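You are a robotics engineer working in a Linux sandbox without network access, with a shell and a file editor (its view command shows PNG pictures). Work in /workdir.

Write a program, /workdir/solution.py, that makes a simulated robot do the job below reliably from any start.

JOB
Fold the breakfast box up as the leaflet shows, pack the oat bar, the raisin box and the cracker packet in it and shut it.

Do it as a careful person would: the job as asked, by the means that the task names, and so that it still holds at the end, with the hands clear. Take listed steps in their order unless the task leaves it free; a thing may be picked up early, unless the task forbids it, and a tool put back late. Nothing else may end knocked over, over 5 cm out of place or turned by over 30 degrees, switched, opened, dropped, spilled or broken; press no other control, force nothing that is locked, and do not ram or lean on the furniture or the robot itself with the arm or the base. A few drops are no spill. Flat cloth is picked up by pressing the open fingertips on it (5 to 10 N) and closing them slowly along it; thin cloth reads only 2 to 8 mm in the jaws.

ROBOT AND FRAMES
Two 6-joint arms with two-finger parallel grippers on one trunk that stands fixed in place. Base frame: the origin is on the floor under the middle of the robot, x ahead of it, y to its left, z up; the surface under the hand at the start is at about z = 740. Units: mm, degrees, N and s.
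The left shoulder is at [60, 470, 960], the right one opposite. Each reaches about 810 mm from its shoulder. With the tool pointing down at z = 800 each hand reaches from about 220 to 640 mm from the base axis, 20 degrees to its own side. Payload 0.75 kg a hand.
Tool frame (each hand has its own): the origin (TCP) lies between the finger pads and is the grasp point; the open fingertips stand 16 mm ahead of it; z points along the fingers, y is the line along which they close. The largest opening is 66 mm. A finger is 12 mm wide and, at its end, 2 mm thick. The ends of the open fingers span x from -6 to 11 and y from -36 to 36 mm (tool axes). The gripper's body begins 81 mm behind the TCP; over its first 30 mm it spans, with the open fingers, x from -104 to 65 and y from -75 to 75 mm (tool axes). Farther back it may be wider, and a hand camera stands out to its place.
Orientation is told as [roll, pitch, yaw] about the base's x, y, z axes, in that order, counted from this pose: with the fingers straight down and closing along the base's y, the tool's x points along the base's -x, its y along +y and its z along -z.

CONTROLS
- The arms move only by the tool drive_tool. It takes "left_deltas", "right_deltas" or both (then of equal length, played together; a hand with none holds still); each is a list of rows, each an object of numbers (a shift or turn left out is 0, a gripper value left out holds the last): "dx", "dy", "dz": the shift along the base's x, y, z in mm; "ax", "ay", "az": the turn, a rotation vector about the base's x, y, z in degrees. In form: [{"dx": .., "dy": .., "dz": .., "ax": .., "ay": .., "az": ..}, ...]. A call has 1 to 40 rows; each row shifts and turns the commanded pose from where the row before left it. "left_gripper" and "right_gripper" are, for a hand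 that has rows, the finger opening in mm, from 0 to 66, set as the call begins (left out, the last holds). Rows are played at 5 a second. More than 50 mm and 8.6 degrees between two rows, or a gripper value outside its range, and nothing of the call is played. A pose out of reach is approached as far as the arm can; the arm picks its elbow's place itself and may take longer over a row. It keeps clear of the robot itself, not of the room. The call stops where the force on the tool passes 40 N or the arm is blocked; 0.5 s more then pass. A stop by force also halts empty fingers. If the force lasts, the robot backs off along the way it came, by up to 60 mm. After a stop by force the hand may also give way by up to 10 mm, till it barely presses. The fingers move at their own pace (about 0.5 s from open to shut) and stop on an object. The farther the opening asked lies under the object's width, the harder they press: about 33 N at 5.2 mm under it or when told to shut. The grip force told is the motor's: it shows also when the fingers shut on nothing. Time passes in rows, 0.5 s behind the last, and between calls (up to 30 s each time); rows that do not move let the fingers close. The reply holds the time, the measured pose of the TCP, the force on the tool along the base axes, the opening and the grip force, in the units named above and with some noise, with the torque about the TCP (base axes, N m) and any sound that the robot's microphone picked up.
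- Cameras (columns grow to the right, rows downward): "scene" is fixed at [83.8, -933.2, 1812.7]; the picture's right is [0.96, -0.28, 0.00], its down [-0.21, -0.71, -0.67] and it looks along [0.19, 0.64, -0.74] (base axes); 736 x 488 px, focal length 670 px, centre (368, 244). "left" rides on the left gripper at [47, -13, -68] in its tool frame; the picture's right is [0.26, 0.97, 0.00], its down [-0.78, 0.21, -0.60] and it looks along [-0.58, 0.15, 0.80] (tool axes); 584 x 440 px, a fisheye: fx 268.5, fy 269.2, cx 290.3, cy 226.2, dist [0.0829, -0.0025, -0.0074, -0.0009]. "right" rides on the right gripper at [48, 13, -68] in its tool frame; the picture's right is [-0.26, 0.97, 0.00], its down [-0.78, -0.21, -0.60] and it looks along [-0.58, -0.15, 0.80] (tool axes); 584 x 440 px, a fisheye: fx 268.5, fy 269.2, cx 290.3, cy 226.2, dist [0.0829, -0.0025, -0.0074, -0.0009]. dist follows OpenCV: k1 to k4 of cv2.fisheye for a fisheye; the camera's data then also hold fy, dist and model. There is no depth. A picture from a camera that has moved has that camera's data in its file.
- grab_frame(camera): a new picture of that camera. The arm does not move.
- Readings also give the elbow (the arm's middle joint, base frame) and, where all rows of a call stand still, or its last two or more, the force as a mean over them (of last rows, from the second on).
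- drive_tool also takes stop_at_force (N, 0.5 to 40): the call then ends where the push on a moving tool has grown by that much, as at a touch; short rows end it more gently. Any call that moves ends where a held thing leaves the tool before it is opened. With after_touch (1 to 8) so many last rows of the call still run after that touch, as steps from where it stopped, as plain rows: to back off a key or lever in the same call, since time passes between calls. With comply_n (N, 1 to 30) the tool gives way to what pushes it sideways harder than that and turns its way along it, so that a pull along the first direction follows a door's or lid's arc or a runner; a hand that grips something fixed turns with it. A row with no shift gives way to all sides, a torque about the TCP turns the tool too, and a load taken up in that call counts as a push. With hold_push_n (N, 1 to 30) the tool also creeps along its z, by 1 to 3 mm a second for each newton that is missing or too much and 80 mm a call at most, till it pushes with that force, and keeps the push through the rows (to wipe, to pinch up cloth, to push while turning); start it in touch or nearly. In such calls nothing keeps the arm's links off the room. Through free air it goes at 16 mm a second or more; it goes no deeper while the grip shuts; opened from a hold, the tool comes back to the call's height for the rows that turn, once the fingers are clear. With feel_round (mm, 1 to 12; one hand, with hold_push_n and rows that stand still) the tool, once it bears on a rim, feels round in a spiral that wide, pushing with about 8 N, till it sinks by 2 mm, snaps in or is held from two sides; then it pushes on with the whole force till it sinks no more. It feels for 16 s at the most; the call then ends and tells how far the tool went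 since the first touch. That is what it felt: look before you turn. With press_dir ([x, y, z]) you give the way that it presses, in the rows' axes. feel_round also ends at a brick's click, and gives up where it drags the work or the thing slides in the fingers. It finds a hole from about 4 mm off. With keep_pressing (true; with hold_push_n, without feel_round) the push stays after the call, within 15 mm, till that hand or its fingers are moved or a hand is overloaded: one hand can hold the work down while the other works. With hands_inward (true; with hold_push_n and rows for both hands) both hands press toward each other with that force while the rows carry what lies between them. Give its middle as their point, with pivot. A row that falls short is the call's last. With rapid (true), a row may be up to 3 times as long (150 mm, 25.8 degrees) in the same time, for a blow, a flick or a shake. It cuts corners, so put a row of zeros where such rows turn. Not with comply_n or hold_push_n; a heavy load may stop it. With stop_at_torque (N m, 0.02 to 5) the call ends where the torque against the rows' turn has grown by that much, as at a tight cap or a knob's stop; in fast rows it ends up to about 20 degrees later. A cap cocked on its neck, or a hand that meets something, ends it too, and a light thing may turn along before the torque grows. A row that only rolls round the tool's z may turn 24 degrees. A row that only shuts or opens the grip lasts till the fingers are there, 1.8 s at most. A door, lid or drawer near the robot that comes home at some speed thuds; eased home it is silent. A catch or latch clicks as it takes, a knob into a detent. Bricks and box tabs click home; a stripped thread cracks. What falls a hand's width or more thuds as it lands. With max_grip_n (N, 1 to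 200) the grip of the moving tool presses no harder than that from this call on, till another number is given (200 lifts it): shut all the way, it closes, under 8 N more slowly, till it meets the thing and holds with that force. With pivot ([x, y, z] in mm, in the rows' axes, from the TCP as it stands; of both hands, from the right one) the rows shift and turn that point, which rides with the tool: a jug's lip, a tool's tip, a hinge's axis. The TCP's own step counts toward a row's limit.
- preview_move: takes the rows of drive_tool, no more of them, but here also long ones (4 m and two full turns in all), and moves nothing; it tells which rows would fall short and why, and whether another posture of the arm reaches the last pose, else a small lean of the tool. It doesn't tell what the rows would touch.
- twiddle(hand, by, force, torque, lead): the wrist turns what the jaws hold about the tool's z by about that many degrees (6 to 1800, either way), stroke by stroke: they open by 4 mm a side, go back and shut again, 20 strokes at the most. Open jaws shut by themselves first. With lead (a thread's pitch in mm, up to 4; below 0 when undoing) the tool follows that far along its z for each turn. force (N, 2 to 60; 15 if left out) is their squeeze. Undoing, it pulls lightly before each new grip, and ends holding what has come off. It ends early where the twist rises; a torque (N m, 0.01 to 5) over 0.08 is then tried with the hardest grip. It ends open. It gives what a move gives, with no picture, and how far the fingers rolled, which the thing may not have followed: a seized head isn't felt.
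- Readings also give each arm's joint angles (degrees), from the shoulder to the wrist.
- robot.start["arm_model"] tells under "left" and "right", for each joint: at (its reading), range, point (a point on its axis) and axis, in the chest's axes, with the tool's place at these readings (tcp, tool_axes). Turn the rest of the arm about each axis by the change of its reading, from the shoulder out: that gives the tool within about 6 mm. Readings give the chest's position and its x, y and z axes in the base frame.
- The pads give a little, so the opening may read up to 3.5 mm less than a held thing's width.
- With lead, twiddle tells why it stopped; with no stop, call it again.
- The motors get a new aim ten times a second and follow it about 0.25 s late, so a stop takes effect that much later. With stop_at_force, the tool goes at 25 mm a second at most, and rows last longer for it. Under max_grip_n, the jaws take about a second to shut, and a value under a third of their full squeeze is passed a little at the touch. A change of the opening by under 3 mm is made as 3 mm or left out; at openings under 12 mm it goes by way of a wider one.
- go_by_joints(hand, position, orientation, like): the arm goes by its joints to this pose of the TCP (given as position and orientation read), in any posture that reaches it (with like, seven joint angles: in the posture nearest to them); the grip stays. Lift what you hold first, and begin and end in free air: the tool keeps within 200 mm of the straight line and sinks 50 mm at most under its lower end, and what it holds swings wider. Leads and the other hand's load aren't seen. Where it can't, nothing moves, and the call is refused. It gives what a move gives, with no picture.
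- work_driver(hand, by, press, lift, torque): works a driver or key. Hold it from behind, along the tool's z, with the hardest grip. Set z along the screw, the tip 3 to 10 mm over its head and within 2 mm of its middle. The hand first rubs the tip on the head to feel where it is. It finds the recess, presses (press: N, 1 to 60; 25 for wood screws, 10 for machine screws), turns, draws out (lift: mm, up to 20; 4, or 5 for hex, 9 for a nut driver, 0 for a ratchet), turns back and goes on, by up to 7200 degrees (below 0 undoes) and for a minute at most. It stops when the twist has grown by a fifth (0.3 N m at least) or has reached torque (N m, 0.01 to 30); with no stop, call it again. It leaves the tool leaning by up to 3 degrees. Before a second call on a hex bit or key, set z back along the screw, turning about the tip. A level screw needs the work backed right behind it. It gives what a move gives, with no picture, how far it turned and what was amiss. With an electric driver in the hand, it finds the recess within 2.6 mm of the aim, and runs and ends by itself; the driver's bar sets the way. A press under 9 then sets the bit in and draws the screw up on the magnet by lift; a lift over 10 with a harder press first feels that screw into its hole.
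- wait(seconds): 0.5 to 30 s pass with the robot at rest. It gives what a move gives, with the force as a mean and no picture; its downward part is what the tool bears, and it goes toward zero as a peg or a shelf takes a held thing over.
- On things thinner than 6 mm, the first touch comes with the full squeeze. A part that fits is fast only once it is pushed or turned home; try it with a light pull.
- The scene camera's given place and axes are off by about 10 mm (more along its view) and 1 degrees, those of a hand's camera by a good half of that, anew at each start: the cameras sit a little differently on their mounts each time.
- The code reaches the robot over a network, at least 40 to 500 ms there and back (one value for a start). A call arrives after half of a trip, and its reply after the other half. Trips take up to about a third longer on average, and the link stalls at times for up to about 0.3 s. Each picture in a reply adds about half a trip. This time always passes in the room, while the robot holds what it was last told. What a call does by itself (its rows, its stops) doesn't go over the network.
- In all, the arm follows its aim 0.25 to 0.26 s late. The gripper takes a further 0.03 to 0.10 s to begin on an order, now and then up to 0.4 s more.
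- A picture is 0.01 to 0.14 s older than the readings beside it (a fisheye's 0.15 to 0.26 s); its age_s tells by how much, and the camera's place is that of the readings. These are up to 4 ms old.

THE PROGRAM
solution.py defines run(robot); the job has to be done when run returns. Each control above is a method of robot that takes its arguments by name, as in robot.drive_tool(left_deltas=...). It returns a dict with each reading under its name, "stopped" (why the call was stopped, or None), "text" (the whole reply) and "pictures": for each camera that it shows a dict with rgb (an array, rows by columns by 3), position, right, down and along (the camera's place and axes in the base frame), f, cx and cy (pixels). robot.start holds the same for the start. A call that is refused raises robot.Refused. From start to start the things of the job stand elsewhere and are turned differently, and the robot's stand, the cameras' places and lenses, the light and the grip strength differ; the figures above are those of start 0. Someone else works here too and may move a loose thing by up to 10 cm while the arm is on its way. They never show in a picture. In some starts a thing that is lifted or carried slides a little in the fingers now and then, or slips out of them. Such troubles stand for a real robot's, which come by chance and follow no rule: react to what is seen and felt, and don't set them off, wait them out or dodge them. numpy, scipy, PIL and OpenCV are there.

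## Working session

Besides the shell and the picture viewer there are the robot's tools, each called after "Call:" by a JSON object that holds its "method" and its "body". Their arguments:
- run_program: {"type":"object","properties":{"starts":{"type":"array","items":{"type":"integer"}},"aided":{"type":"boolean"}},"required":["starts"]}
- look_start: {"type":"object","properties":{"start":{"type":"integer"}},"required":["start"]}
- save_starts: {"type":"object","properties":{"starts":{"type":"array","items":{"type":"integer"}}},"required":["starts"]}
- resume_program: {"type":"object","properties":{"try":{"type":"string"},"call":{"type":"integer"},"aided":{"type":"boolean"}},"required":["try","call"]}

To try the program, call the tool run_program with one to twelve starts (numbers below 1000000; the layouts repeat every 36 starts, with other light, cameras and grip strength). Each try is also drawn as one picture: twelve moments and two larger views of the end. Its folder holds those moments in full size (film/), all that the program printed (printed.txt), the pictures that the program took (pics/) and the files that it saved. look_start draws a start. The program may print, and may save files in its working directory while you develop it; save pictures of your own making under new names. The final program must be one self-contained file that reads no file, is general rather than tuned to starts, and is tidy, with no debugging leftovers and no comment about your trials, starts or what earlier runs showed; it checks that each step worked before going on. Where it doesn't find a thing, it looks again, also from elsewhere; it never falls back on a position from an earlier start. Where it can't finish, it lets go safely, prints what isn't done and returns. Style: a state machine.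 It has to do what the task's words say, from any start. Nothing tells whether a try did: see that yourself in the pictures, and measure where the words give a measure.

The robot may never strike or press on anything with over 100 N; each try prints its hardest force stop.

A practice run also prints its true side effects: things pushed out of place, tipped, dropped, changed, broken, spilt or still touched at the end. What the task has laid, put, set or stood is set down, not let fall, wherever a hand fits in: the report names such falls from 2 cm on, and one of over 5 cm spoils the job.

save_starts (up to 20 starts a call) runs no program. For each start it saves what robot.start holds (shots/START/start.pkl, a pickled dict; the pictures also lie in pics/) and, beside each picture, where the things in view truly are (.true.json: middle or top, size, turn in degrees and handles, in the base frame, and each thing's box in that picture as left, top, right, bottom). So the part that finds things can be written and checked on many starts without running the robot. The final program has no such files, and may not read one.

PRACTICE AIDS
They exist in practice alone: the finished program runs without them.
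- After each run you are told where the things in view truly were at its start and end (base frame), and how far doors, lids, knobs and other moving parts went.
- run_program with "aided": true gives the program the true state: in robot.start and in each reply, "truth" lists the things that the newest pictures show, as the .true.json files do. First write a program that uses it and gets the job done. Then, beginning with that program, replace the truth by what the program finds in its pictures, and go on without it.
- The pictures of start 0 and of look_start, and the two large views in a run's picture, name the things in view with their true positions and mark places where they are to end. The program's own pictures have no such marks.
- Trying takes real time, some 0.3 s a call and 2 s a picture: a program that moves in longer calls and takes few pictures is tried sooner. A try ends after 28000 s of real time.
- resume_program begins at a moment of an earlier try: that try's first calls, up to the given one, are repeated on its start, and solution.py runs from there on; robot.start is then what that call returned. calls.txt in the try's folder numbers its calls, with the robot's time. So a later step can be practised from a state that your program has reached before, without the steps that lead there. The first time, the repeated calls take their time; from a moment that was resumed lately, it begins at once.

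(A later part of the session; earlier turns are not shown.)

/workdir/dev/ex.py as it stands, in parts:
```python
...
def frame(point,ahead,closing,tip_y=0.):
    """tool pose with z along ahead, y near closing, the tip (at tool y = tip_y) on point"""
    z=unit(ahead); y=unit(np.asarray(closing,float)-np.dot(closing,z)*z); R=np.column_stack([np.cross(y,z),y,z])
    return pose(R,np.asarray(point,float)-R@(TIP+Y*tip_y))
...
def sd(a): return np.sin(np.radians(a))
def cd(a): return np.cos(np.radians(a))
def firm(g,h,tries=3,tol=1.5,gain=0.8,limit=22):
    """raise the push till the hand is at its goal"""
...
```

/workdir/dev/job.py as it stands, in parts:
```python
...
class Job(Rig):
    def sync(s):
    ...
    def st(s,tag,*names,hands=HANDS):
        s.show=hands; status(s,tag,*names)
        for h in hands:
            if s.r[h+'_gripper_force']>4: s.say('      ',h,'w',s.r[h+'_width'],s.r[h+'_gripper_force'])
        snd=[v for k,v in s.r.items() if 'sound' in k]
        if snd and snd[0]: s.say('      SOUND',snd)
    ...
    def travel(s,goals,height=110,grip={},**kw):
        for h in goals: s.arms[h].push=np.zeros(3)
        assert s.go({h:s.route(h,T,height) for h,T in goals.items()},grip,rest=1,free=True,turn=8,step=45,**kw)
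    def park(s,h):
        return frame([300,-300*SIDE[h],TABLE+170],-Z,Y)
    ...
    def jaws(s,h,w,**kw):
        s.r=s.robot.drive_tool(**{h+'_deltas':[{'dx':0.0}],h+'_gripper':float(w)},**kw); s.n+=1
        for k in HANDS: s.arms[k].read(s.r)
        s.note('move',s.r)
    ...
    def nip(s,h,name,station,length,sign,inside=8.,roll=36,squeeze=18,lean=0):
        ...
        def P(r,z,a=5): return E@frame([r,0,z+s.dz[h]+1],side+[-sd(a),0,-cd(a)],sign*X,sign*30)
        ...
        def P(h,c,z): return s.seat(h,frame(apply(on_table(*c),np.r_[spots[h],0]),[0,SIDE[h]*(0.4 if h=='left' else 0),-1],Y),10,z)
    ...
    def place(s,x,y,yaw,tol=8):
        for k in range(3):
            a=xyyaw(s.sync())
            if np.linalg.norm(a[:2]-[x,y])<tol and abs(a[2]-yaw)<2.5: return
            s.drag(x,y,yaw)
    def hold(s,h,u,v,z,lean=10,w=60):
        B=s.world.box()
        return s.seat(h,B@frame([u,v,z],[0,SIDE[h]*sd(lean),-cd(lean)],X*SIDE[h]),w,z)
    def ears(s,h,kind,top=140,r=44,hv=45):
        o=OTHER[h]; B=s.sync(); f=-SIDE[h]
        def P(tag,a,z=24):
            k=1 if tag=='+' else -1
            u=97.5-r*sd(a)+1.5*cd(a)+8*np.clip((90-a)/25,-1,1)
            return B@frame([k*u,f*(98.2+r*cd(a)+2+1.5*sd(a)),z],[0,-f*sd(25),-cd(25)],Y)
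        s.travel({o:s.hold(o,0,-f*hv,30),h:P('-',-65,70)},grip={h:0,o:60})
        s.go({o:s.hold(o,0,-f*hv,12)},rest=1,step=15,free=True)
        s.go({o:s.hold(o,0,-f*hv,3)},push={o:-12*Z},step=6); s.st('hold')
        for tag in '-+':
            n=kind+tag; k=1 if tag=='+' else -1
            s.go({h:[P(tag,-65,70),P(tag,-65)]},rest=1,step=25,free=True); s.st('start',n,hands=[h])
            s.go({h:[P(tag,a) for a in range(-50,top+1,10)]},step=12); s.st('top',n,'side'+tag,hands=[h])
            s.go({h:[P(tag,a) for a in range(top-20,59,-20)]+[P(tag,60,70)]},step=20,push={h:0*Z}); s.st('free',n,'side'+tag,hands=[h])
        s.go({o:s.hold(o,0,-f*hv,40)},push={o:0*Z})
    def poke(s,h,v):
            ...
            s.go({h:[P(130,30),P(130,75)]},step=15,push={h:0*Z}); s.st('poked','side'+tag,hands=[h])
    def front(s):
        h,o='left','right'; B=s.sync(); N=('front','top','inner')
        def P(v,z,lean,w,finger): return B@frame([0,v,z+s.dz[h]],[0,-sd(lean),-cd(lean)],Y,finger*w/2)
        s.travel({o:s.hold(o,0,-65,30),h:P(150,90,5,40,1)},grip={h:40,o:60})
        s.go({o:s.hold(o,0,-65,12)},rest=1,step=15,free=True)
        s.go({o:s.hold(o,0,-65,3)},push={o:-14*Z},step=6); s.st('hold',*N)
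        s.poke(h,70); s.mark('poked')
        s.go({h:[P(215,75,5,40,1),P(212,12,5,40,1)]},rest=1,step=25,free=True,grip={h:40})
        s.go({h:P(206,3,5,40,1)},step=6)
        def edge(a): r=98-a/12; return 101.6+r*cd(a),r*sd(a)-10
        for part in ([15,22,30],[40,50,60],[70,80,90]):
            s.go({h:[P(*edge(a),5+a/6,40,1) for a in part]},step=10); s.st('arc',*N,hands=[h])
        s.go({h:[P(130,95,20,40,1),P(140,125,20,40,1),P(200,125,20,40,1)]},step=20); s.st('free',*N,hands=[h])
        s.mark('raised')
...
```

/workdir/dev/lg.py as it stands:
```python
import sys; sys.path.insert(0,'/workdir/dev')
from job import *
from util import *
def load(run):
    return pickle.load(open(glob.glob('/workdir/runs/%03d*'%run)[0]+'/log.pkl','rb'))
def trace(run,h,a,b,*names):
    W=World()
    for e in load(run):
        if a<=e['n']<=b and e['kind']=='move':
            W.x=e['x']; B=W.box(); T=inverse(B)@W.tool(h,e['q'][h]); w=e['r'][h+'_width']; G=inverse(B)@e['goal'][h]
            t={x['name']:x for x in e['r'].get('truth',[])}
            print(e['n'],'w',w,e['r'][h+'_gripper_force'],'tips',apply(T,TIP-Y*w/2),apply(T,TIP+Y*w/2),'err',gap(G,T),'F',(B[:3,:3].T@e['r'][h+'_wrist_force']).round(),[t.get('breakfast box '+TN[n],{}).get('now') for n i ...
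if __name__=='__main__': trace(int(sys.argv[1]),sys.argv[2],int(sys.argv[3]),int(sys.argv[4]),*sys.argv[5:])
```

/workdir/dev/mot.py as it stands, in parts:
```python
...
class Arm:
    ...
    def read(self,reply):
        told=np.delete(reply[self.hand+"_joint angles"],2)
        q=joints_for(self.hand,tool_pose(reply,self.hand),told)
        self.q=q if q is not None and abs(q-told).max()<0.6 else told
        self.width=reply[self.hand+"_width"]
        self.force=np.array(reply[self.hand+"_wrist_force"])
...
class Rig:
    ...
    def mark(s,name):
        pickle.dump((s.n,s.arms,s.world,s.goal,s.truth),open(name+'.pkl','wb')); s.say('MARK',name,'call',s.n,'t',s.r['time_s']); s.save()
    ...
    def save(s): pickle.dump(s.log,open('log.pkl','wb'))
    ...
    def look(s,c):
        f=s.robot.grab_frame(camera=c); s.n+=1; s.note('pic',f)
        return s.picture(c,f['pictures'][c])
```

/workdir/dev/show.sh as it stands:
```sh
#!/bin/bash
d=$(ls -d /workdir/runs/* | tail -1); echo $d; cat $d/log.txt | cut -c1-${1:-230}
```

```bash
cd /workdir; python3 - <<'E'
s=open('dev/job.py').read()
old=s[s.index("    def front("):]
new='''    def FP(s,v,z,lean,w,finger,u=0,side=0):
        return s.world.box()@frame([u,v,z+s.dz['left']],[np.tan(np.radians(side)),-sd(lean),-cd(lean)],[0,cd(lean),-sd(lean)],finger*w/2)
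    def curl(s):
        h,o='left','right'; B=s.sync(); N=('front','top','inner'); P=s.FP
        s.travel({o:s.hold(o,0,-65,30),h:P(215,45,5,40,1)},grip={h:40,o:60})
        s.go({o:s.hold(o,0,-65,12),h:P(212,12,5,40,1)},rest=1,step=15,free=True)
        s.go({o:s.hold(o,0,-65,3),h:P(206,2,5,40,1)},push={o:-13*Z},step=6); s.st('hold',*N)
        def T(a):
            r=45 if a<=90 else 36
            v,z=(156.2+r*cd(a)-1,max(2,r*sd(a)-9)) if a<=90 else (156.2+r*cd(a),4+r*sd(a))
            return P(v,z,5+min(a,120)/8,40,1)
        s.go({h:[T(a) for a in range(15,91,15)]},step=8); s.st('arc',*N,hands=[h])
        s.go({h:[T(a) for a in range(105,181,15)]},step=8,push={h:B[:3,:3]@[0,0,-8]}); s.st('arc',*N,hands=[h])
        s.go({h:[P(135,30,20,40,1),P(160,45,20,40,1),P(170,70,10,40,1)]},step=15,push={h:0*Z}); s.st('free',*N,hands=[h])
    def lift(s):
        h,o='left','right'; B=s.world.box(); N=('front','top','inner'); P=s.FP
        s.go({h:[P(153,65,0,0,0),P(155,14,0,0,0)]},step=20,rest=1,free=True)
        s.jaws(h,0,max_grip_n=200); s.st('pinch',*N,hands=[h])
        s.go({h:[P(101.6+54*cd(a)-a/20,14+54*sd(a),-a/5,0,0) for a in range(10,61,10)]},step=10,push={h:4*Z}); s.st('lifted',*N,hands=[h])
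        s.go({h:[P(101.6+54*cd(a)-4,14+54*sd(a),-20,0,0) for a in (45,30)]},step=10,push={h:0*Z})
        s.jaws(h,66)
        s.go({h:[P(150,55,0,0,0)]}); s.st('free',*N,hands=[h])
    def rollover(s):
        h,o='left','right'; B=s.world.box(); N=('front','top','inner','side+','side-','fear+','fear-'); P=s.FP
        s.go({h:[P(170,45,20,66,1),P(162,12,30,66,1)]},step=15,rest=1,free=True); s.st('behind',*N,hands=[h])
        s.go({h:[P(145,15,30,66,1),P(134,21,30,66,1),P(125,30,32,66,1)]},step=8); s.st('up',*N,hands=[h])
        s.go({h:[P(115,36,35,66,1),P(102,38,35,66,1)]},step=8,push={h:-3*B[:3,1]}); s.st('up',*N,hands=[h]); s.mark('up')
        s.go({h:[P(102,38,35,50,1),P(102,38,35,36,1)]},grip={h:36},rest=2); s.st('touch',*N,hands=[h])
        s.go({h:[P(102,36,18,36,1)]},step=8); s.st('roll',*N,hands=[h])
        s.go({h:[P(102,30,0,36,1)]},step=8); s.st('roll',*N,hands=[h])
        s.go({h:[P(102,22,0,28,1),P(102,14,0,22,1)]},grip={h:22},rest=1); s.st('down',*N,hands=[h])
        s.go({h:[P(102,12,0,14,1),P(102,10,0,8,1)]},grip={h:0},rest=3); s.st('pinch',*N,hands=[h]); s.mark('pinched')
        s.go({h:[P(102,7,0,8,1)]},push={h:B[:3,:3]@[0,-3,-15]},rest=2); s.st('push',*N,hands=[h])
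        s.go({h:[P(108,12,0,25,1)]},grip={h:25},push={h:0*Z},rest=2); s.st('open',*N,hands=[h])
        s.go({h:[P(108,90,0,25,1)]}); s.st('free',*N,hands=[h])
'''
s=s.replace(old,new)
open('dev/job.py','w').write(s)
E
cat > solution.py <<'E'
import sys; sys.path.insert(0,'/workdir/dev')
from job import *
def run(robot):
    s=g=Job(robot,'/workdir/runs/028_start10/nipped.pkl'); g.dz={'left':1.3,'right':1.3}
    try:
        g.go({'left':g.goal['left']}); g.look('scene')
        g.curl(); g.mark('curled'); g.lift(); g.look('left'); g.look('scene'); g.mark('lifted'); g.rollover(); g.look('left'); g.mark('front')
    except (Unreachable,AssertionError) as e: g.say('FAIL',repr(e))
    g.save()
E
```

```text
(no output)
```

Call:
{"method": "resume_program", "body": {"try": "runs/028_start10", "call": 155, "aided": true}}

```text
start 10: the program ran to its end; ended at 347 s after 28 calls; force stops 0; side effects: early box is still touched; picture: runs/029_start10/film.png
truly, at the start (base frame, mm): breakfast box middle [335.0, -22.0, 741.0], turned 175.0 degrees; oat bar middle [253.0, 392.0, 750.0], turned -6.0 degrees; breakfast box inside top [335.0, -24.0, 743.0], turned 175.0 degrees; raisin box middle [420.0, 389.0, 749.0], turned 81.0 degrees; cracker packet middle [583.0, 158.0, 750.0], turned 11.0 degrees; breakfast box right side middle [215.0, -12.0, 741.0], turned to 0.0 degrees (shut 90.0, open 0.0); breakfast box back wall middle [324.0, -148.0, 741.0], turned to -0.0 degrees (shut 90.0, open 0.0); breakfast box front wall middle [346.0, 103.0, 741.0], turned to -0.0 degrees (shut 90.0, open 0.0); breakfast box right back ear middle [204.0, -136.0, 741.0], turned to 0.0 degrees (shut 90.0, open 0.0); breakfast box right front ear middle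 [226.0, 115.0, 741.0], turned to -0.0 degrees (shut 90.0, open 0.0); breakfast box wall top middle [348.0, 130.0, 741.0], turned to -0.0 degrees (shut 90.0, open 0.0); breakfast box left side middle [455.0, -33.0, 741.0], turned to 0.0 degrees (shut 90.0, open 0.0); breakfast box inner wall middle [351.0, 157.0, 741.0], turned to 0.0 degrees (shut 90.0, open 0.0); breakfast box left back ear middle [444.0, -158.0, 741.0], turned to 0.0 degrees (shut 90.0, open 0.0); breakfast box left front ear middle [466.0, 94.0, 741.0], turned to -0.0 degrees (shut 90.0, open 0.0); breakfast box lid middle [313.0, -268.0, 741.0], turned to 0.0 degrees (shut 90.0, open 0.0)
truly, at the end (base frame, mm): breakfast box middle [377.0, -54.0, 741.0], turned 178.0 degrees; oat bar middle [253.0, 392.0, 750.0], turned -6.0 degrees; breakfast box inside top [377.0, -55.0, 743.0], turned 178.0 degrees; raisin box middle [420.0, 389.0, 749.0], turned 81.0 degrees; cracker packet middle [583.0, 158.0, 750.0], turned 11.0 degrees; breakfast box back wall middle [374.0, -179.0, 742.0], turned to 0.3 degrees (shut 90.0, open 0.0); breakfast box right back ear middle [299.0, -159.0, 769.0], turned to 69.4 degrees (shut 90.0, open 0.0); breakfast box left back ear middle [449.0, -162.0, 769.0], turned to 73.0 degrees (shut 90.0, open 0.0); breakfast box left front ear middle [454.0, 54.0, 770.0], turned to 67.5 degrees (shut 90.0, open 0.0); breakfast box front wall middle [381.0, 72.0, 744.0], turned to 5.9 degrees (shut 90.0, open 0.0); breakfast box right front ear middle [307.0, 58.0, 770.0], turned to 67.2 degrees (shut 90.0, open 0.0); breakfast box wall top middle [382.0, 99.0, 747.0], turned to 2.0 degrees (shut 90.0, open 0.0); breakfast box inner wall middle [382.0, 124.0, 758.0], turned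 to 17.8 degrees (shut 90.0, open 0.0); breakfast box right side middle [277.0, -51.0, 765.0], turned to 80.7 degrees (shut 90.0, open 0.0); breakfast box left side middle [478.0, -56.0, 765.0], turned to 80.8 degrees (shut 90.0, open 0.0); breakfast box lid middle [370.0, -300.0, 742.0], turned to -0.3 degrees (shut 90.0, open 0.0)
truly, parts that move: breakfast box right side turns from 90 (shut) to 0 (open) degrees: 0 at the start, 0 to 89.5 on the way, 80.7 at the end; breakfast box back wall turns from 90 (shut) to 0 (open) degrees: -0 at the start, -0.1 to 0.3 on the way, 0.3 at the end; breakfast box front wall turns from 90 (shut) to 0 (open) degrees: -0 at the start, -0.2 to 11.2 on the way, 5.9 at the end; breakfast box right back ear turns from 90 (shut) to 0 (open) degrees: 0 at the start, -37.9 to 137.6 on the way, 69.4 at the end; breakfast box right front ear turns from 90 (shut) to 0 (open) degrees: -0 at the start, -0 to 67.3 on the way, 67.2 at the end; breakfast box wall top turns from 90 (shut) to 0 (open) degrees: -0 at the start, -0.5 to 14.1 on the way, 2 at the end; breakfast box left side turns from 90 (shut) to 0 (open) degrees: 0 at the start, 0 to 88 on the way, 80.8 at the end; breakfast box inner wall turns from 90 (shut) to 0 (open) degrees: 0 at the start, -0.1 to 42 on the way, 17.8 at the end
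```

```bash
cd /workdir; dev/show.sh 200 | grep -v dragged | grep -v ' w 0.0'
```

```text
/workdir/runs/029_start10
hold 160 box 376,-54,-2 front 0.0 top -0.5 inner 13.8 l tip [  0.6 186.2   5.1] err [0.7 0.1 0. ] F [-6  6  4] r tip [ -2.8 -67.2   4.3] err [-2.8 -2.  -0.9] F [-4 -4 21]
arc 161 box 376,-54,-2 front 11.2 top 14.1 inner 39.5 l tip [  7.4 146.3  41.3] err [ 7.4 10.2 -1.5] F [-7 10  3]
arc 162 box 377,-55,-2 front 10.2 top 13.8 inner 42.0 l tip [ 14.7 128.3   7.7] err [14.8 26.5 -4.3] F [-11  25  22]
       left w 43.2 6.3
free 163 box 377,-54,-2 front 6.9 top 2.5 inner 19.8 l tip [  0.6 149.9  73.6] err [ 0.6 -0.4 -1.2] F [ 1 -1 -6]
MARK curled call 163 t 317.6
pinch 165 box 377,-54,-2 front 6.0 top 2.0 inner 17.8 l tip [ -1.3 154.5  14.9] err [-1.3 -0.7 -0.4] F [-2  2  2]
lifted 166 box 377,-54,-2 front 6.0 top 2.0 inner 17.8 l tip [  2.4 124.5  67.4] err [ 2.2 -1.   5.4] F [-8 10  1]
free 169 box 377,-54,-2 front 6.0 top 2.0 inner 17.8 l tip [  0.3 147.3  56.8] err [ 0.3 -2.7  0.5] F [  8 -10  -4]
MARK lifted call 171 t 327.6
behind 172 box 377,-54,-2 front 5.2 top 2.0 inner 17.8 side+ 80.8 side- 80.7 fear+ 67.6 fear- 67.3 l tip [  0.5 131.5  30.7] err [ 0.4 -1.9  0.9] F [ 1 -1  4]
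up 173 box 377,-54,-2 front 5.7 top 2.0 inner 17.8 side+ 80.8 side- 80.7 fear+ 67.6 fear- 67.2 l tip [ 0.1 97.5 47.5] err [ 0.2  0.5 -1.2] F [ 1 -1 -5]
up 174 box 377,-54,-2 front 5.7 top 2.0 inner 17.8 side+ 80.8 side- 80.7 fear+ 67.6 fear- 67.2 l tip [-0.4 72.8 59.2] err [-0.4 -2.2  0.9] F [-6  6  2]
MARK up call 174 t 334.4
touch 175 box 377,-54,-2 front 5.7 top 2.0 inner 17.8 side+ 80.8 side- 80.7 fear+ 67.6 fear- 67.2 l tip [-1.6 82.6 49.7] err [-1.6 -4.7  0.1] F [ 4 -5 -2]
roll 176 box 377,-54,-2 front 5.7 top 2.0 inner 17.8 side+ 80.8 side- 80.7 fear+ 67.6 fear- 67.2 l tip [-1.7 80.9 45.3] err [-1.7 -3.8  2.3] F [-8  7  2]
roll 177 box 377,-54,-2 front 5.7 top 2.0 inner 17.8 side+ 80.8 side- 80.7 fear+ 67.6 fear- 67.2 l tip [-0.8 79.6 33.8] err [-0.9 -4.2  2.5] F [-7 11  2]
down 178 box 377,-54,-2 front 5.7 top 2.0 inner 17.8 side+ 80.8 side- 80.7 fear+ 67.6 fear- 67.2 l tip [-1.1 84.4 18.7] err [-1.2 -6.5  3.4] F [ 1 -2  3]
pinch 179 box 377,-54,-2 front 5.7 top 2.0 inner 17.8 side+ 80.8 side- 80.7 fear+ 67.6 fear- 67.2 l tip [-0.3 91.6 12.6] err [-0.4 -6.3  1.3] F [  9 -11  -4]
MARK pinched call 179 t 342.2
push 180 box 377,-54,-2 front 5.7 top 2.0 inner 17.8 side+ 80.8 side- 80.7 fear+ 67.6 fear- 67.2 l tip [-3.9 96.5  3.5] err [-3.8 -1.5 -4.8] F [-1  2 11]
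open 181 box 377,-54,-2 front 5.9 top 2.0 inner 17.8 side+ 80.8 side- 80.7 fear+ 67.5 fear- 67.2 l tip [-0.3 95.5 10.1] err [-0.2 -0.2 -3.2] F [ 5 -6 -3]
free 182 box 377,-54,-2 front 5.9 top 2.0 inner 17.8 side+ 80.8 side- 80.7 fear+ 67.5 fear- 67.2 l tip [ 0.2 94.8 90.3] err [ 0.2 -0.8 -1. ] F [ 1 -2 -4]
MARK front call 183 t 346.1
```

```bash
cd /workdir; python3 dev/lg.py 29 left 156 165 side+ side- fear+ front top inner | cut -c1-220; python3 - <<'E'
s=open('dev/job.py').read()
old=s[s.index("        def T(a):\n            r=45"):s.index("        s.go({h:[P(135,30,20,40,1)")]
new='''        for part,push in (([(197,12,8),(186,24,11),(170,33,14)],(-7,2)),([(150,34,18),(132,30,20)],(-4,0)),([(123,20,20),(120,5,20)],(0,-8))):
            s.go({h:[P(v,z,a,40,1) for v,z,a in part]},step=8,push={h:B[:3,:3]@np.r_[0,push]}); s.st('arc',*N,'side+',hands=[h])
'''
s=s.replace(old,new)
open('dev/job.py','w').write(s)
E
```

```text
156 w 46.0 0.1 tips [ -0.1 143.4  49.9] [ -0.1 185.8  67.7] err [-0.  -2.2  0.6 -0.2  0.2  0.1] F [  6. -10.  -4.] [83.4, 84.4, 67.3, -0.1, -0.5, 14.0]
158 w 40.0 0.1 tips [ -0.4 174.8  50.6] [ -0.3 214.7  47. ] err [-0.4 -0.3  0.8 -0.1 -0.  -0.1] F [ 1. -0.  3.] [83.4, 84.4, 67.3, -0.1, -0.5, 14.0]
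159 w 40.0 0.1 tips [ -0.3 174.8  15.5] [ -0.4 214.7  12.2] err [-0.3  2.6 -1.2  0.3  0.4  0. ] F [-4.  5.  3.] [83.4, 84.4, 67.3, -0.1, -0.5, 14.0]
160 w 39.9 0.0 tips [  0.7 166.3   6.8] [  0.6 206.1   3.4] err [0.7 0.1 0.  0.1 0.3 0.1] F [-6.  6.  4.] [83.4, 84.4, 67.3, 0.0, -0.5, 13.8]
161 w 40.9 2.0 tips [  7.7 126.6  46.8] [  7.1 166.   35.9] err [ 7.4 10.2 -1.5  0.7  0.   0.8] F [-7. 10.  3.] [83.4, 84.4, 67.3, 11.2, 14.1, 39.5]
162 w 43.2 6.3 tips [ 15.5 107.8  14.4] [ 13.9 148.8   1. ] err [14.8 26.5 -4.3  1.8  0.8  1.9] F [-11.  25.  22.] [83.4, 84.4, 67.3, 10.2, 13.8, 42.0]
163 w 40.0 0.1 tips [  0.5 130.2  77. ] [  0.6 169.6  70.1] err [ 0.6 -0.4 -1.2  0.1  0.1 -0.1] F [ 1. -1. -6.] [80.8, 80.7, 67.6, 6.9, 2.5, 19.8]
164 w 40.0 0.1 tips [  0.2 132.7  17.3] [  0.4 172.7  17.2] err [ 0.1 -2.3  2.  -0.1 -0.5 -0.3] F [ 1. -0.  3.] [80.8, 80.7, 67.6, 3.7, 2.0, 17.9]
165 w 0.0 16.6 tips [ -1.3 154.5  14.9] [ -1.3 154.5  14.9] err [-1.3 -0.7 -0.4  0.4 -0.1 -0.3] F [-2.  2.  2.] [80.8, 80.7, 67.6, 6.0, 2.0, 17.8]
```

Call:
{"method": "resume_program", "body": {"try": "runs/028_start10", "call": 155, "aided": true}}

```text
start 10: the program ran to its end; ended at 346 s after 29 calls; force stops 0; side effects: early box is still touched; picture: runs/030_start10/film.png
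truly, at the start (base frame, mm): breakfast box middle [335.0, -22.0, 741.0], turned 175.0 degrees; oat bar middle [253.0, 392.0, 750.0], turned -6.0 degrees; breakfast box inside top [335.0, -24.0, 743.0], turned 175.0 degrees; raisin box middle [420.0, 389.0, 749.0], turned 81.0 degrees; cracker packet middle [583.0, 158.0, 750.0], turned 11.0 degrees; breakfast box right side middle [215.0, -12.0, 741.0], turned to 0.0 degrees (shut 90.0, open 0.0); breakfast box back wall middle [324.0, -148.0, 741.0], turned to -0.0 degrees (shut 90.0, open 0.0); breakfast box front wall middle [346.0, 103.0, 741.0], turned to -0.0 degrees (shut 90.0, open 0.0); breakfast box right back ear middle [204.0, -136.0, 741.0], turned to 0.0 degrees (shut 90.0, open 0.0); breakfast box right front ear middle [226.0, 115.0, 741.0], turned to -0.0 degrees (shut 90.0, open 0.0); breakfast box wall top middle [348.0, 130.0, 741.0], turned to -0.0 degrees (shut 90.0, open 0.0); breakfast box left side middle [455.0, -33.0, 741.0], turned to 0.0 degrees (shut 90.0, open 0.0); breakfast box inner wall middle [351.0, 157.0, 741.0], turned to 0.0 degrees (shut 90.0, open 0.0); breakfast box left back ear middle [444.0, -158.0, 741.0], turned to 0.0 degrees (shut 90.0, open 0.0); breakfast box left front ear middle [466.0, 94.0, 741.0], turned to -0.0 degrees (shut 90.0, open 0.0); breakfast box lid middle [313.0, -268.0, 741.0], turned to 0.0 degrees (shut 90.0, open 0.0)
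truly, at the end (base frame, mm): breakfast box middle [376.0, -52.0, 741.0], turned 179.0 degrees; oat bar middle [253.0, 392.0, 750.0], turned -6.0 degrees; breakfast box inside top [376.0, -54.0, 743.0], turned 179.0 degrees; raisin box middle [420.0, 389.0, 749.0], turned 81.0 degrees; cracker packet middle [583.0, 158.0, 750.0], turned 11.0 degrees; breakfast box back wall middle [373.0, -178.0, 742.0], turned to 0.2 degrees (shut 90.0, open 0.0); breakfast box right back ear middle [293.0, -158.0, 773.0], turned to 69.4 degrees (shut 90.0, open 0.0); breakfast box left back ear middle [454.0, -160.0, 773.0], turned to 73.0 degrees (shut 90.0, open 0.0); breakfast box inner wall middle [379.0, 81.0, 748.0], turned to 152.9 degrees (shut 90.0, open 0.0); breakfast box left front ear middle [458.0, 55.0, 773.0], turned to 67.9 degrees (shut 90.0, open 0.0); breakfast box front wall middle [379.0, 74.0, 741.0], turned to -0.0 degrees (shut 90.0, open 0.0); breakfast box right front ear middle [299.0, 59.0, 773.0], turned to 67.8 degrees (shut 90.0, open 0.0); breakfast box wall top middle [379.0, 101.0, 742.0], turned to 14.3 degrees (shut 90.0, open 0.0); breakfast box right side middle [271.0, -50.0, 764.0], turned to 69.9 degrees (shut 90.0, open 0.0); breakfast box left side middle [481.0, -54.0, 764.0], turned to 69.9 degrees (shut 90.0, open 0.0); breakfast box lid middle [371.0, -298.0, 742.0], turned to -0.2 degrees (shut 90.0, open 0.0)
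truly, parts that move: breakfast box right side turns from 90 (shut) to 0 (open) degrees: 0 at the start, 0 to 84.8 on the way, 69.9 at the end; breakfast box back wall turns from 90 (shut) to 0 (open) degrees: -0 at the start, -0 to 0.2 on the way, 0.2 at the end; breakfast box front wall turns from 90 (shut) to 0 (open) degrees: -0 at the start, -0.2 to 10.8 on the way, -0 at the end; breakfast box right back ear turns from 90 (shut) to 0 (open) degrees: 0 at the start, 0 to 69.4 on the way, 69.4 at the end; breakfast box right front ear turns from 90 (shut) to 0 (open) degrees: -0 at the start, -0 to 69.1 on the way, 67.8 at the end; breakfast box wall top turns from 90 (shut) to 0 (open) degrees: -0 at the start, -0.5 to 25.3 on the way, 14.3 at the end; breakfast box left side turns from 90 (shut) to 0 (open) degrees: 0 at the start, 0 to 84 on the way, 69.9 at the end; breakfast box inner wall turns from 90 (shut) to 0 (open) degrees: 0 at the start, 0 to 154.6 on the way, 152.9 at the end
```

```bash
cd /workdir; dev/show.sh 200 | grep -v dragged | grep -v ' w 0.0'
```

```text
/workdir/runs/030_start10
hold 160 box 376,-54,-2 front 0.0 top -0.5 inner 13.7 l tip [  0.7 186.8   4.9] err [ 0.7  0.7 -0.2] F [-6  5  5] r tip [ -2.9 -67.4   4.5] err [-2.8 -2.2 -0.7] F [-3 -3 19]
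arc 161 box 377,-54,-2 front 10.8 top 13.2 inner 36.9 side+ 83.4 l tip [  8.2 150.9  43.2] err [8.  0.5 4. ] F [ 2  4 -4]
arc 162 box 377,-54,-2 front 9.7 top 16.9 inner 98.3 side+ 83.4 l tip [  9.3 122.5  37.4] err [ 9.1  9.3 -0.7] F [-7 13  5]
arc 163 box 377,-54,-2 front -0.2 top 25.3 inner 154.6 side+ 84.0 l tip [  9.4 113.7  13.5] err [ 9.3 12.4  0.4] F [-9 14 18]
free 164 box 377,-54,-2 front -0.0 top 17.2 inner 153.9 l tip [ -0.  150.   73.4] err [-0.  -0.3 -1.4] F [ 1 -1 -5]
MARK curled call 164 t 316.9
pinch 166 box 377,-54,-2 front -0.0 top 16.8 inner 153.9 l tip [ -0.4 155.1  14.5] err [-0.4 -0.  -0.8] F [ 1 -1  3]
lifted 167 box 377,-54,-2 front -0.0 top 16.7 inner 153.9 l tip [  2.1 123.4  67.1] err [ 1.9 -2.1  5.1] F [-8 11  0]
free 170 box 377,-54,-2 front -0.0 top 16.4 inner 153.9 l tip [  0.3 147.2  56.2] err [ 0.3 -2.8 -0.1] F [ 8 -9 -4]
MARK lifted call 172 t 327.1
behind 173 box 377,-54,-2 front -0.0 top 16.4 inner 153.9 side+ 73.9 side- 73.8 fear+ 68.2 fear- 68.2 l tip [  1.  131.2  30.9] err [ 1.  -2.2  1.1] F [ 1 -1  2]
up 174 box 377,-54,-2 front -0.0 top 16.3 inner 153.9 side+ 73.8 side- 73.8 fear+ 68.2 fear- 68.2 l tip [ 1.4 97.1 48.4] err [ 1.4  0.1 -0.4] F [ 1  0 -5]
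up 175 box 377,-54,-2 front -0.0 top 16.3 inner 153.9 side+ 73.8 side- 73.8 fear+ 68.2 fear- 68.2 l tip [-0.2 72.9 59.3] err [-0.2 -2.   1. ] F [-6  6  3]
MARK up call 175 t 333.8
touch 176 box 377,-54,-2 front -0.0 top 16.3 inner 153.9 side+ 73.7 side- 73.7 fear+ 68.2 fear- 68.1 l tip [-2.3 82.6 49.4] err [-2.3 -4.6 -0.2] F [ 4 -4 -1]
roll 177 box 377,-54,-2 front -0.0 top 16.3 inner 153.9 side+ 73.7 side- 73.7 fear+ 68.2 fear- 68.1 l tip [-1.8 80.7 45.1] err [-1.8 -4.   2.2] F [-8  7  2]
roll 178 box 377,-54,-2 front -0.0 top 16.3 inner 153.9 side+ 73.7 side- 73.7 fear+ 68.2 fear- 68.1 l tip [-2.  79.2 33.6] err [-2.1 -4.6  2.3] F [-8 10  2]
down 179 box 377,-54,-2 front -0.0 top 16.3 inner 153.9 side+ 73.7 side- 73.7 fear+ 68.2 fear- 68.1 l tip [-0.7 84.  18.9] err [-0.9 -6.8  3.6] F [ 1 -2  3]
pinch 180 box 377,-54,-2 front -0.0 top 16.3 inner 153.9 side+ 73.7 side- 73.7 fear+ 68.2 fear- 68.1 l tip [-1.1 91.3 12.5] err [-1.2 -6.6  1.2] F [ 10 -12  -5]
MARK pinched call 180 t 341.4
push 181 box 377,-54,-2 front -0.0 top 16.3 inner 153.9 side+ 73.7 side- 73.7 fear+ 68.2 fear- 68.1 l tip [-4.2 96.8  3.4] err [-4.1 -1.2 -4.9] F [-3  4 12]
open 182 box 376,-52,-1 front -0.0 top 14.5 inner 153.2 side+ 70.4 side- 70.4 fear+ 68.0 fear- 67.9 l tip [-3.8 94.5  9.1] err [-3.7 -1.1 -4.3] F [ 0 -3 -3]
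free 183 box 376,-52,-1 front -0.0 top 14.3 inner 152.9 side+ 69.9 side- 69.9 fear+ 67.9 fear- 67.8 l tip [-1.4 93.1 89.2] err [-1.4 -2.4 -2.1] F [ 1 -1 -5]
MARK front call 184 t 345.4
```

```bash
cd /workdir; python3 - <<'E'
s=open('dev/job.py').read()
old=s[s.index("            s.go({h:[P(tag,a) for a in range(-50,top+1,10)]}"):s.index("        s.go({o:s.hold(o,0,-f*hv,40)},push={o:0*Z})")]
new='''            s.go({h:[P(tag,a) for a in np.linspace(-50,top,22)]},step=12); s.st('top',n,'side'+tag,hands=[h])
            s.go({h:[P(tag,a) for a in np.linspace(top,60,6)]},step=20)
            if poke:
                def Q(u,v,z=26): return B@frame([k*u-3,f*v,z],[0,-f*sd(25),-cd(25)],Y)
                s.go({h:[Q(122,120),Q(122,82),Q(105,82)]},step=15); s.st('poke',n,'side'+tag,hands=[h])
                s.go({h:[Q(125,82),Q(125,82,70)]},step=20)
            else: s.go({h:P(tag,60,70)})
            s.st('free',n,'side'+tag,hands=[h])
'''
s=s.replace(old,new).replace("def ears(s,h,kind,top=140,r=44,hv=45):","def ears(s,h,kind,top=168,r=44,hv=45,poke=False):")
s=s.replace("([(123,20,20),(120,5,20)],(0,-8))","([(123,20,20),(121,13,20)],(0,-4))")
open('dev/job.py','w').write(s)
E
cat > solution.py <<'E'
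import sys; sys.path.insert(0,'/workdir/dev')
from job import *
def run(robot):
    s=g=Job(robot,'/workdir/runs/027_start10/side2.pkl'); g.dz={'left':1.3,'right':1.3}
    try:
        g.go({'left':g.goal['left']})
        g.place(378,-45,0)
        g.ears('right','bear'); g.look('right'); g.mark('bears')
        g.ears('left','fear',poke=True); g.look('left'); g.mark('fears')
        g.travel({'right':g.park('right')})
        g.nip('left','inner',0,45.3,1,inside=11,lean=12,roll=36); g.look('left'); g.st('n1','top','inner','front',hands=[])
        g.nip('left','inner',0,45.3,1,inside=11,lean=12,roll=36); g.look('left'); g.st('n2','top','inner','front',hands=[]); g.look('scene'); g.mark('nipped')
        g.curl(); g.mark('curled'); g.lift(); g.look('left'); g.look('scene'); g.mark('lifted'); g.rollover(); g.look('left'); g.mark('front')
    except (Unreachable,AssertionError) as e: g.say('FAIL',repr(e))
    g.save()
E
```

```text
(no output)
```

Call:
{"method": "resume_program", "body": {"try": "runs/027_start10", "call": 101, "aided": true}}

```text
start 10: the program ran to its end; ended at 350 s after 81 calls; force stops 1, the hardest at 40 N; side effects: early box is still touched; early box front is still touched; early box inner is still touched; picture: runs/031_start10/film.png
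truly, at the start (base frame, mm): breakfast box middle [335.0, -22.0, 741.0], turned 175.0 degrees; oat bar middle [253.0, 392.0, 750.0], turned -6.0 degrees; breakfast box inside top [335.0, -24.0, 743.0], turned 175.0 degrees; raisin box middle [420.0, 389.0, 749.0], turned 81.0 degrees; cracker packet middle [583.0, 158.0, 750.0], turned 11.0 degrees; breakfast box right side middle [215.0, -12.0, 741.0], turned to 0.0 degrees (shut 90.0, open 0.0); breakfast box back wall middle [324.0, -148.0, 741.0], turned to -0.0 degrees (shut 90.0, open 0.0); breakfast box front wall middle [346.0, 103.0, 741.0], turned to -0.0 degrees (shut 90.0, open 0.0); breakfast box right back ear middle [204.0, -136.0, 741.0], turned to 0.0 degrees (shut 90.0, open 0.0); breakfast box right front ear middle [226.0, 115.0, 741.0], turned to -0.0 degrees (shut 90.0, open 0.0); breakfast box wall top middle [348.0, 130.0, 741.0], turned to -0.0 degrees (shut 90.0, open 0.0); breakfast box left side middle [455.0, -33.0, 741.0], turned to 0.0 degrees (shut 90.0, open 0.0); breakfast box inner wall middle [351.0, 157.0, 741.0], turned to 0.0 degrees (shut 90.0, open 0.0); breakfast box left back ear middle [444.0, -158.0, 741.0], turned to 0.0 degrees (shut 90.0, open 0.0); breakfast box left front ear middle [466.0, 94.0, 741.0], turned to -0.0 degrees (shut 90.0, open 0.0); breakfast box lid middle [313.0, -268.0, 741.0], turned to 0.0 degrees (shut 90.0, open 0.0)
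truly, at the end (base frame, mm): breakfast box middle [373.0, -35.0, 768.0], turned 178.0 degrees; oat bar middle [253.0, 392.0, 750.0], turned -6.0 degrees; breakfast box inside top [373.0, -37.0, 769.0], turned 178.0 degrees; raisin box middle [420.0, 389.0, 749.0], turned 81.0 degrees; cracker packet middle [583.0, 158.0, 750.0], turned 11.0 degrees; breakfast box inner wall middle [376.0, 40.0, 832.0], turned to 121.2 degrees (shut 90.0, open 0.0); breakfast box wall top middle [376.0, 59.0, 844.0], turned to 4.0 degrees (shut 90.0, open 0.0); breakfast box back wall middle [369.0, -158.0, 742.0], turned to 11.9 degrees (shut 90.0, open 0.0); breakfast box right back ear middle [300.0, -137.0, 767.0], turned to 83.4 degrees (shut 90.0, open 0.0); breakfast box left back ear middle [439.0, -141.0, 767.0], turned to 85.1 degrees (shut 90.0, open 0.0); breakfast box right side middle [276.0, -38.0, 791.0], turned to 89.7 degrees (shut 90.0, open 0.0); breakfast box left side middle [469.0, -45.0, 791.0], turned to 89.7 degrees (shut 90.0, open 0.0); breakfast box lid middle [365.0, -279.0, 741.0], turned to 2.1 degrees (shut 90.0, open 0.0); breakfast box right lid wing middle [254.0, -278.0, 742.0], turned to 0.2 degrees (shut 90.0, open 0.0); breakfast box left lid wing middle [475.0, -286.0, 742.0], turned to 0.1 degrees (shut 90.0, open 0.0); breakfast box lid flap middle [361.0, -395.0, 742.0], turned to 0.2 degrees (shut 90.0, open 0.0)
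truly, parts that move: breakfast box right side turns from 90 (shut) to 0 (open) degrees: 0 at the start, 0 to 89.9 on the way, 89.7 at the end; breakfast box back wall turns from 90 (shut) to 0 (open) degrees: -0 at the start, -0.1 to 12.1 on the way, 11.9 at the end; breakfast box front wall turns from 90 (shut) to 0 (open) degrees: -0 at the start, -0.2 to 90.5 on the way, 80.1 at the end; breakfast box right back ear turns from 90 (shut) to 0 (open) degrees: 0 at the start, -37.9 to 161.4 on the way, 83.4 at the end; breakfast box right front ear turns from 90 (shut) to 0 (open) degrees: -0 at the start, -0 to 90 on the way, 89 at the end; breakfast box wall top turns from 90 (shut) to 0 (open) degrees: -0 at the start, -5 to 14.6 on the way, 4 at the end; breakfast box left side turns from 90 (shut) to 0 (open) degrees: 0 at the start, 0 to 89.9 on the way, 89.7 at the end; breakfast box inner wall turns from 90 (shut) to 0 (open) degrees: 0 at the start, -0.1 to 153.1 on the way, 121.2 at the end
```

```bash
cd /workdir; dev/show.sh 200 | grep -v dragged | grep -v ' w 0.0' | grep -v '^start' | sed 's/box [-0-9,]* //'
```

```text
/workdir/runs/031_start10
hold 112 l tip [-1.2 47.7  4.1] err [-1.1  2.6 -1.1] F [-3  4 18] r tip [-147.5 -119.7   66.8] err [-1.4 -2.2 -3.1] F [ 0 -1  2]
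top 114 bear- 161.4 side- 82.4 r tip [-76.7 -57.   25.1] err [2.2 0.5 1.1] F [ 6  5 -6]
free 116 bear- 83.7 side- 82.4 r tip [ -68.5 -123.9   69.9] err [-0.4 -0.5 -0.1] F [-1  0 -6]
top 118 bear+ 164.7 side+ 82.5 r tip [ 76.3 -57.7  23.2] err [-2.6 -0.2 -0.8] F [-8 -6  2]
free 120 bear+ 85.4 side+ 82.5 r tip [  68.  -124.5   68.2] err [-0.1 -1.  -1.8] F [ 0  1 -5]
MARK bears call 122 t 226.9
hold 125 l tip [-145.9  118.2   67. ] err [ 0.1  0.8 -3. ] F [ 0 -1  3] r tip [ -2.  -47.4   4.6] err [-1.9 -2.2 -0.5] F [-4 -5 20]
top 127 fear- (-38.1) side- 80.2 l tip [-76.   59.1  24.2] err [2.9 1.6 0.3] F [ 7 -8 -5]
poke 129 fear- (-38.1) side- 89.6 l tip [-113.    82.2   24.5] err [-4.9  0.1 -1.4] F [-6  6  3]
free 130 fear- (-38.1) side- 88.1 l tip [-130.2   82.6   68.8] err [-2.2  0.5 -1.2] F [ 2 -2 -6]
top 132 fear+ 156.3 side+ 77.9 l tip [76.4 58.5 24.5] err [-2.5  0.9  0.5] F [-10   8   3]
poke 134 fear+ 80.9 side+ 81.1 l tip [115.6  95.6  26. ] err [13.3 13.6  0.1] F [16 -6 -4]
free 135 fear+ 80.9 side+ 75.3 l tip [121.1  82.4  66.7] err [-0.8  0.3 -3.3] F [ 1 -2 -5]
MARK fears call 137 t 265.4
squeeze 143 inner -0.1 l tip [ -1.  174.5   3.7] err [-1.   0.2 -0.4] F [-3  4 19]
       left w 52.4 16.5
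roll 144 inner 32.4 top 9.8 l tip [ -0.7 168.3  19.1] err [-0.4  2.7 -1. ] F [-7 10 20]
       left w 47.5 15.8
n1 146 top 1.4 inner 10.5 front -0.1
squeeze 151 inner 10.7 l tip [ -1.1 174.5   3.7] err [-1.   0.2 -0.4] F [-2  2 20]
       left w 50.2 15.3
roll 152 inner 46.7 top 7.5 l tip [ -0.9 168.1  18.8] err [-0.6  3.4 -0.7] F [-7 10 20]
       left w 46.2 15.2
n2 154 top 1.1 inner 18.9 front -0.1
MARK nipped call 155 t 304.0
hold 158 front -0.0 top -0.5 inner 15.5 l tip [ -0.4 186.    5.2] err [-0.4 -0.2  0.2] F [-6  5  4] r tip [ -1.9 -67.9   4.1] err [-1.8 -2.7 -1.1] F [ 0 -1 20]
arc 159 front 9.6 top 11.3 inner 41.6 side+ 75.3 l tip [  6.3 150.1  41.8] err [ 6.1 -0.3  2.7] F [ 4  2 -4]
arc 160 front 7.6 top 14.6 inner 104.2 side+ 75.3 l tip [  7.1 120.9  37.5] err [ 7.1  7.6 -0.6] F [-7 12  4]
arc 161 front -0.0 top 10.9 inner 153.1 side+ 75.3 l tip [  6.9 112.6  17.9] err [ 6.9 10.3 -3.2] F [-5 10  6]
free 162 front 1.2 top 3.0 inner 78.4 l tip [ -1.1 151.   73.1] err [-1.   0.7 -1.7] F [ 1 -1 -6]
MARK curled call 162 t 320.2
pinch 164 front 0.7 top 4.5 inner 83.5 l tip [ -0.7 154.5  14. ] err [-0.8 -0.6 -1.2] F [-1  1  2]
       left w 2.1 21.0
lifted 165 tilt2 front 50.9 top 2.2 inner 48.1 l tip [  0.  129.5  63. ] err [0.1 3.8 0.9] F [-11  14   0]
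       left w 1.9 21.0
free 168 front 21.5 top 2.2 inner 71.6 l tip [  0.6 148.9  57.1] err [ 0.6 -1.2  0.9] F [ 9 -9 -3]
MARK lifted call 170 t 330.1
behind 171 front 21.5 top 2.2 inner 71.6 side+ 75.4 side- 85.5 fear+ 80.7 fear- 81.6 l tip [  0.6 133.4  30.5] err [ 0.6 -0.1  0.7] F [ 1 -1  3]
up 172 front 44.3 top 2.2 inner 71.6 side+ 75.4 side- 85.2 fear+ 80.7 fear- 81.9 l tip [  2.7 103.1  45. ] err [ 2.7  6.  -3.7] F [ 4  0 -6]
up 173 front 79.2 top 2.2 inner 71.6 side+ 75.4 side- 83.6 fear+ 86.3 fear- 87.8 l tip [ 4.5 80.7 57.1] err [ 4.4  5.7 -1.1] F [-8 10  4]
MARK up call 173 t 336.8
touch 174 front 67.3 top -5.0 inner 102.4 side+ 76.7 side- 83.6 fear+ 82.9 fear- 85.7 l tip [ 6.3 94.4 49.3] err [ 6.3  7.1 -0.3] F [3 5 6]
       left w 47.1 21.2
roll 175 front 72.3 top -3.0 inner 112.7 side+ 84.2 side- 84.0 fear+ 92.2 fear- 86.7 l tip [ 6.3 90.2 43.9] err [6.2 5.4 1.1] F [-8 12  5]
       left w 43.9 16.5
roll 176 front 80.7 top -1.4 inner 120.3 side+ 87.8 side- 87.2 fear+ 88.7 fear- 88.6 l tip [ 6.6 85.8 38.5] err [6.5 2.  7.2] F [-8 12  7]
       left w 42.8 18.3
down 177 front 84.8 top 1.8 inner 128.8 side+ 89.6 side- 89.6 fear+ 89.3 fear- 89.3 l tip [ 6.6 84.5 27.4] err [ 6.2 -6.1 12.2] F [ 3 -1 11]
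       left w 36.9 19.5
pinch 178 front 85.3 top 1.8 inner 129.8 side+ 89.6 side- 89.6 fear+ 89.3 fear- 89.3 l tip [ 5.5 84.7 26.1] err [  5.  -12.7  14.9] F [ 11 -14   2]
       left w 36.1 18.0
MARK pinched call 178 t 344.9
STOP stopped in row 3 (left hand): the held thing left the tool; the commanded pose is now the measured one
push 179 front 90.5 top 12.8 inner 139.1 side+ 89.9 side- 89.9 fear+ 90.0 fear- 90.0 l tip [-4.7 90.8  3. ] err [0. 0. 0.] F [ 3 -4  0]
       left w 24.1 21.4
open 180 tilt4 front 83.7 top 4.8 inner 125.0 side+ 89.8 side- 89.8 fear+ 89.2 fear- 89.2 l tip [-0.6 87.6 22.7] err [-0.7 -7.8  9.5] F [-2 -1 -9]
       left w 35.2 20.3
STOP stopped in row 2 (left hand): the force on the tool passed its limit at 40 N (the readings are from after the stop); the commanded pose is now the measured one
free 181 tilt14 front 80.1 top 4.0 inner 121.1 side+ 89.7 side- 89.7 fear+ 89.0 fear- 89.0 l tip [-6.9 93.  60.2] err [0. 0. 0.] F [ 2  0 -1]
       left w 38.4 21.4
MARK front call 182 t 349.9
```

```bash
cd /workdir; python3 - <<'E'
s=open('dev/job.py').read()
old=s[s.index("    def rollover("):]
new='''    def rollover(s):
        h,o='left','right'; B=s.world.box(); N=('front','top','inner','side+','side-','fear+'); P=s.FP
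        s.go({h:[P(170,45,20,66,1),P(162,12,30,66,1)]},step=15,rest=1,free=True)
        s.go({h:[P(145,15,30,66,1),P(134,21,30,66,1),P(125,30,32,66,1),P(115,37,36,66,1),P(102,41,40,66,1)]},step=8,push={h:-4*B[:3,1]}); s.st('up',*N,hands=[h])
        firm(s,h,2); s.st('up',*N,hands=[h]); s.mark('up')
        for z,a,w in ((41,40,36),(38,15,33),(32,0,25),(25,0,15),(22,0,0)):
            s.go({h:P(102,z,a,max(w,9),1)},grip={h:w},rest=1,step=4,turn=8); s.st('w%d'%w,*N,hands=[h])
        s.jaws(h,0); s.st('pinch',*N,hands=[h]); s.mark('pinched')
        s.go({h:[P(102,18,0,9,1)]},push={h:B[:3,:3]@[0,-3,-18]},rest=2); s.st('push',*N,hands=[h])
        s.go({h:[P(108,22,0,30,1)]},grip={h:30},push={h:0*Z},rest=2); s.st('open',*N,hands=[h])
        s.go({h:[P(125,22,0,60,1),P(125,90,0,60,1)]},grip={h:60}); s.st('free',*N,hands=[h])
'''
s=s.replace(old,new).replace("[Q(122,120),Q(122,82),Q(105,82)]","[Q(132,122),Q(132,82),Q(105,82)]")
open('dev/job.py','w').write(s)
E
cat > solution.py <<'E'
import sys; sys.path.insert(0,'/workdir/dev')
from job import *
def run(robot):
    s=g=Job(robot,'/workdir/runs/031_start10/lifted.pkl'); g.dz={'left':1.3,'right':1.3}
    try:
        g.go({'left':g.goal['left']})
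        g.rollover(); g.look('left'); g.mark('front')
    except (Unreachable,AssertionError) as e: g.say('FAIL',repr(e))
    g.save()
E
cat > dev/sh.sh <<'E'
#!/bin/bash
/workdir/dev/show.sh 260 | grep -v dragged | grep -v ' w 0.0' | grep -v '^start' | sed 's/box [-0-9,]* //' | sed -z 's/\n       \(left\|right\) w/ W/g' | sed 's/  */ /g; s/\[ /[/g; s/ \]/]/g'
E
chmod +x dev/sh.sh
```

```text
(no output)
```

Call:
{"method": "resume_program", "body": {"try": "runs/031_start10", "call": 170, "aided": true}}

```text
start 10: the program ran to its end; ended at 353 s after 15 calls; force stops 1, the hardest at 50 N; side effects: early box is still touched; picture: runs/032_start10/film.png
truly, at the start (base frame, mm): breakfast box middle [335.0, -22.0, 741.0], turned 175.0 degrees; oat bar middle [253.0, 392.0, 750.0], turned -6.0 degrees; breakfast box inside top [335.0, -24.0, 743.0], turned 175.0 degrees; raisin box middle [420.0, 389.0, 749.0], turned 81.0 degrees; cracker packet middle [583.0, 158.0, 750.0], turned 11.0 degrees; breakfast box right side middle [215.0, -12.0, 741.0], turned to 0.0 degrees (shut 90.0, open 0.0); breakfast box back wall middle [324.0, -148.0, 741.0], turned to -0.0 degrees (shut 90.0, open 0.0); breakfast box front wall middle [346.0, 103.0, 741.0], turned to -0.0 degrees (shut 90.0, open 0.0); breakfast box right back ear middle [204.0, -136.0, 741.0], turned to 0.0 degrees (shut 90.0, open 0.0); breakfast box right front ear middle [226.0, 115.0, 741.0], turned to -0.0 degrees (shut 90.0, open 0.0); breakfast box wall top middle [348.0, 130.0, 741.0], turned to -0.0 degrees (shut 90.0, open 0.0); breakfast box left side middle [455.0, -33.0, 741.0], turned to 0.0 degrees (shut 90.0, open 0.0); breakfast box inner wall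 middle [351.0, 157.0, 741.0], turned to 0.0 degrees (shut 90.0, open 0.0); breakfast box left back ear middle [444.0, -158.0, 741.0], turned to 0.0 degrees (shut 90.0, open 0.0); breakfast box left front ear middle [466.0, 94.0, 741.0], turned to -0.0 degrees (shut 90.0, open 0.0); breakfast box lid middle [313.0, -268.0, 741.0], turned to 0.0 degrees (shut 90.0, open 0.0)
truly, at the end (base frame, mm): breakfast box middle [378.0, -52.0, 741.0], turned 177.0 degrees; oat bar middle [253.0, 392.0, 750.0], turned -6.0 degrees; breakfast box inside top [378.0, -54.0, 743.0], turned 177.0 degrees; raisin box middle [420.0, 389.0, 749.0], turned 81.0 degrees; cracker packet middle [583.0, 158.0, 750.0], turned 11.0 degrees; breakfast box back wall middle [370.0, -178.0, 741.0], turned to 0.0 degrees (shut 90.0, open 0.0); breakfast box inner wall middle [385.0, 67.0, 802.0], turned to 79.1 degrees (shut 90.0, open 0.0); breakfast box right back ear middle [300.0, -149.0, 768.0], turned to 83.4 degrees (shut 90.0, open 0.0); breakfast box left back ear middle [444.0, -157.0, 768.0], turned to 85.1 degrees (shut 90.0, open 0.0); breakfast box wall top middle [386.0, 81.0, 782.0], turned to 2.7 degrees (shut 90.0, open 0.0); breakfast box front wall middle [385.0, 64.0, 760.0], turned to 51.3 degrees (shut 90.0, open 0.0); breakfast box left front ear middle [454.0, 45.0, 768.0], turned to 82.5 degrees (shut 90.0, open 0.0); breakfast box right side middle [279.0, -46.0, 766.0], turned to 83.9 degrees (shut 90.0, open 0.0); breakfast box left side middle [477.0, -58.0, 766.0], turned to 83.9 degrees (shut 90.0, open 0.0); breakfast box right front ear middle [314.0, 54.0, 768.0], turned to 82.5 degrees (shut 90.0, open 0.0); breakfast box lid middle [363.0, -298.0, 742.0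], turned to -0.0 degrees (shut 90.0, open 0.0)
truly, parts that move: breakfast box right side turns from 90 (shut) to 0 (open) degrees: 0 at the start, 0 to 89.6 on the way, 83.9 at the end; breakfast box back wall turns from 90 (shut) to 0 (open) degrees: -0 at the start, -0.1 to 2 on the way, 0 at the end; breakfast box front wall turns from 90 (shut) to 0 (open) degrees: -0 at the start, -0.2 to 91.5 on the way, 51.3 at the end; breakfast box right back ear turns from 90 (shut) to 0 (open) degrees: 0 at the start, -37.9 to 161.4 on the way, 83.4 at the end; breakfast box right front ear turns from 90 (shut) to 0 (open) degrees: -0 at the start, -0 to 82.5 on the way, 82.5 at the end; breakfast box wall top turns from 90 (shut) to 0 (open) degrees: -0 at the start, -0.5 to 14.6 on the way, 2.7 at the end; breakfast box left side turns from 90 (shut) to 0 (open) degrees: 0 at the start, 0 to 88 on the way, 83.9 at the end; breakfast box inner wall turns from 90 (shut) to 0 (open) degrees: 0 at the start, -0.1 to 153.1 on the way, 79.1 at the end
```

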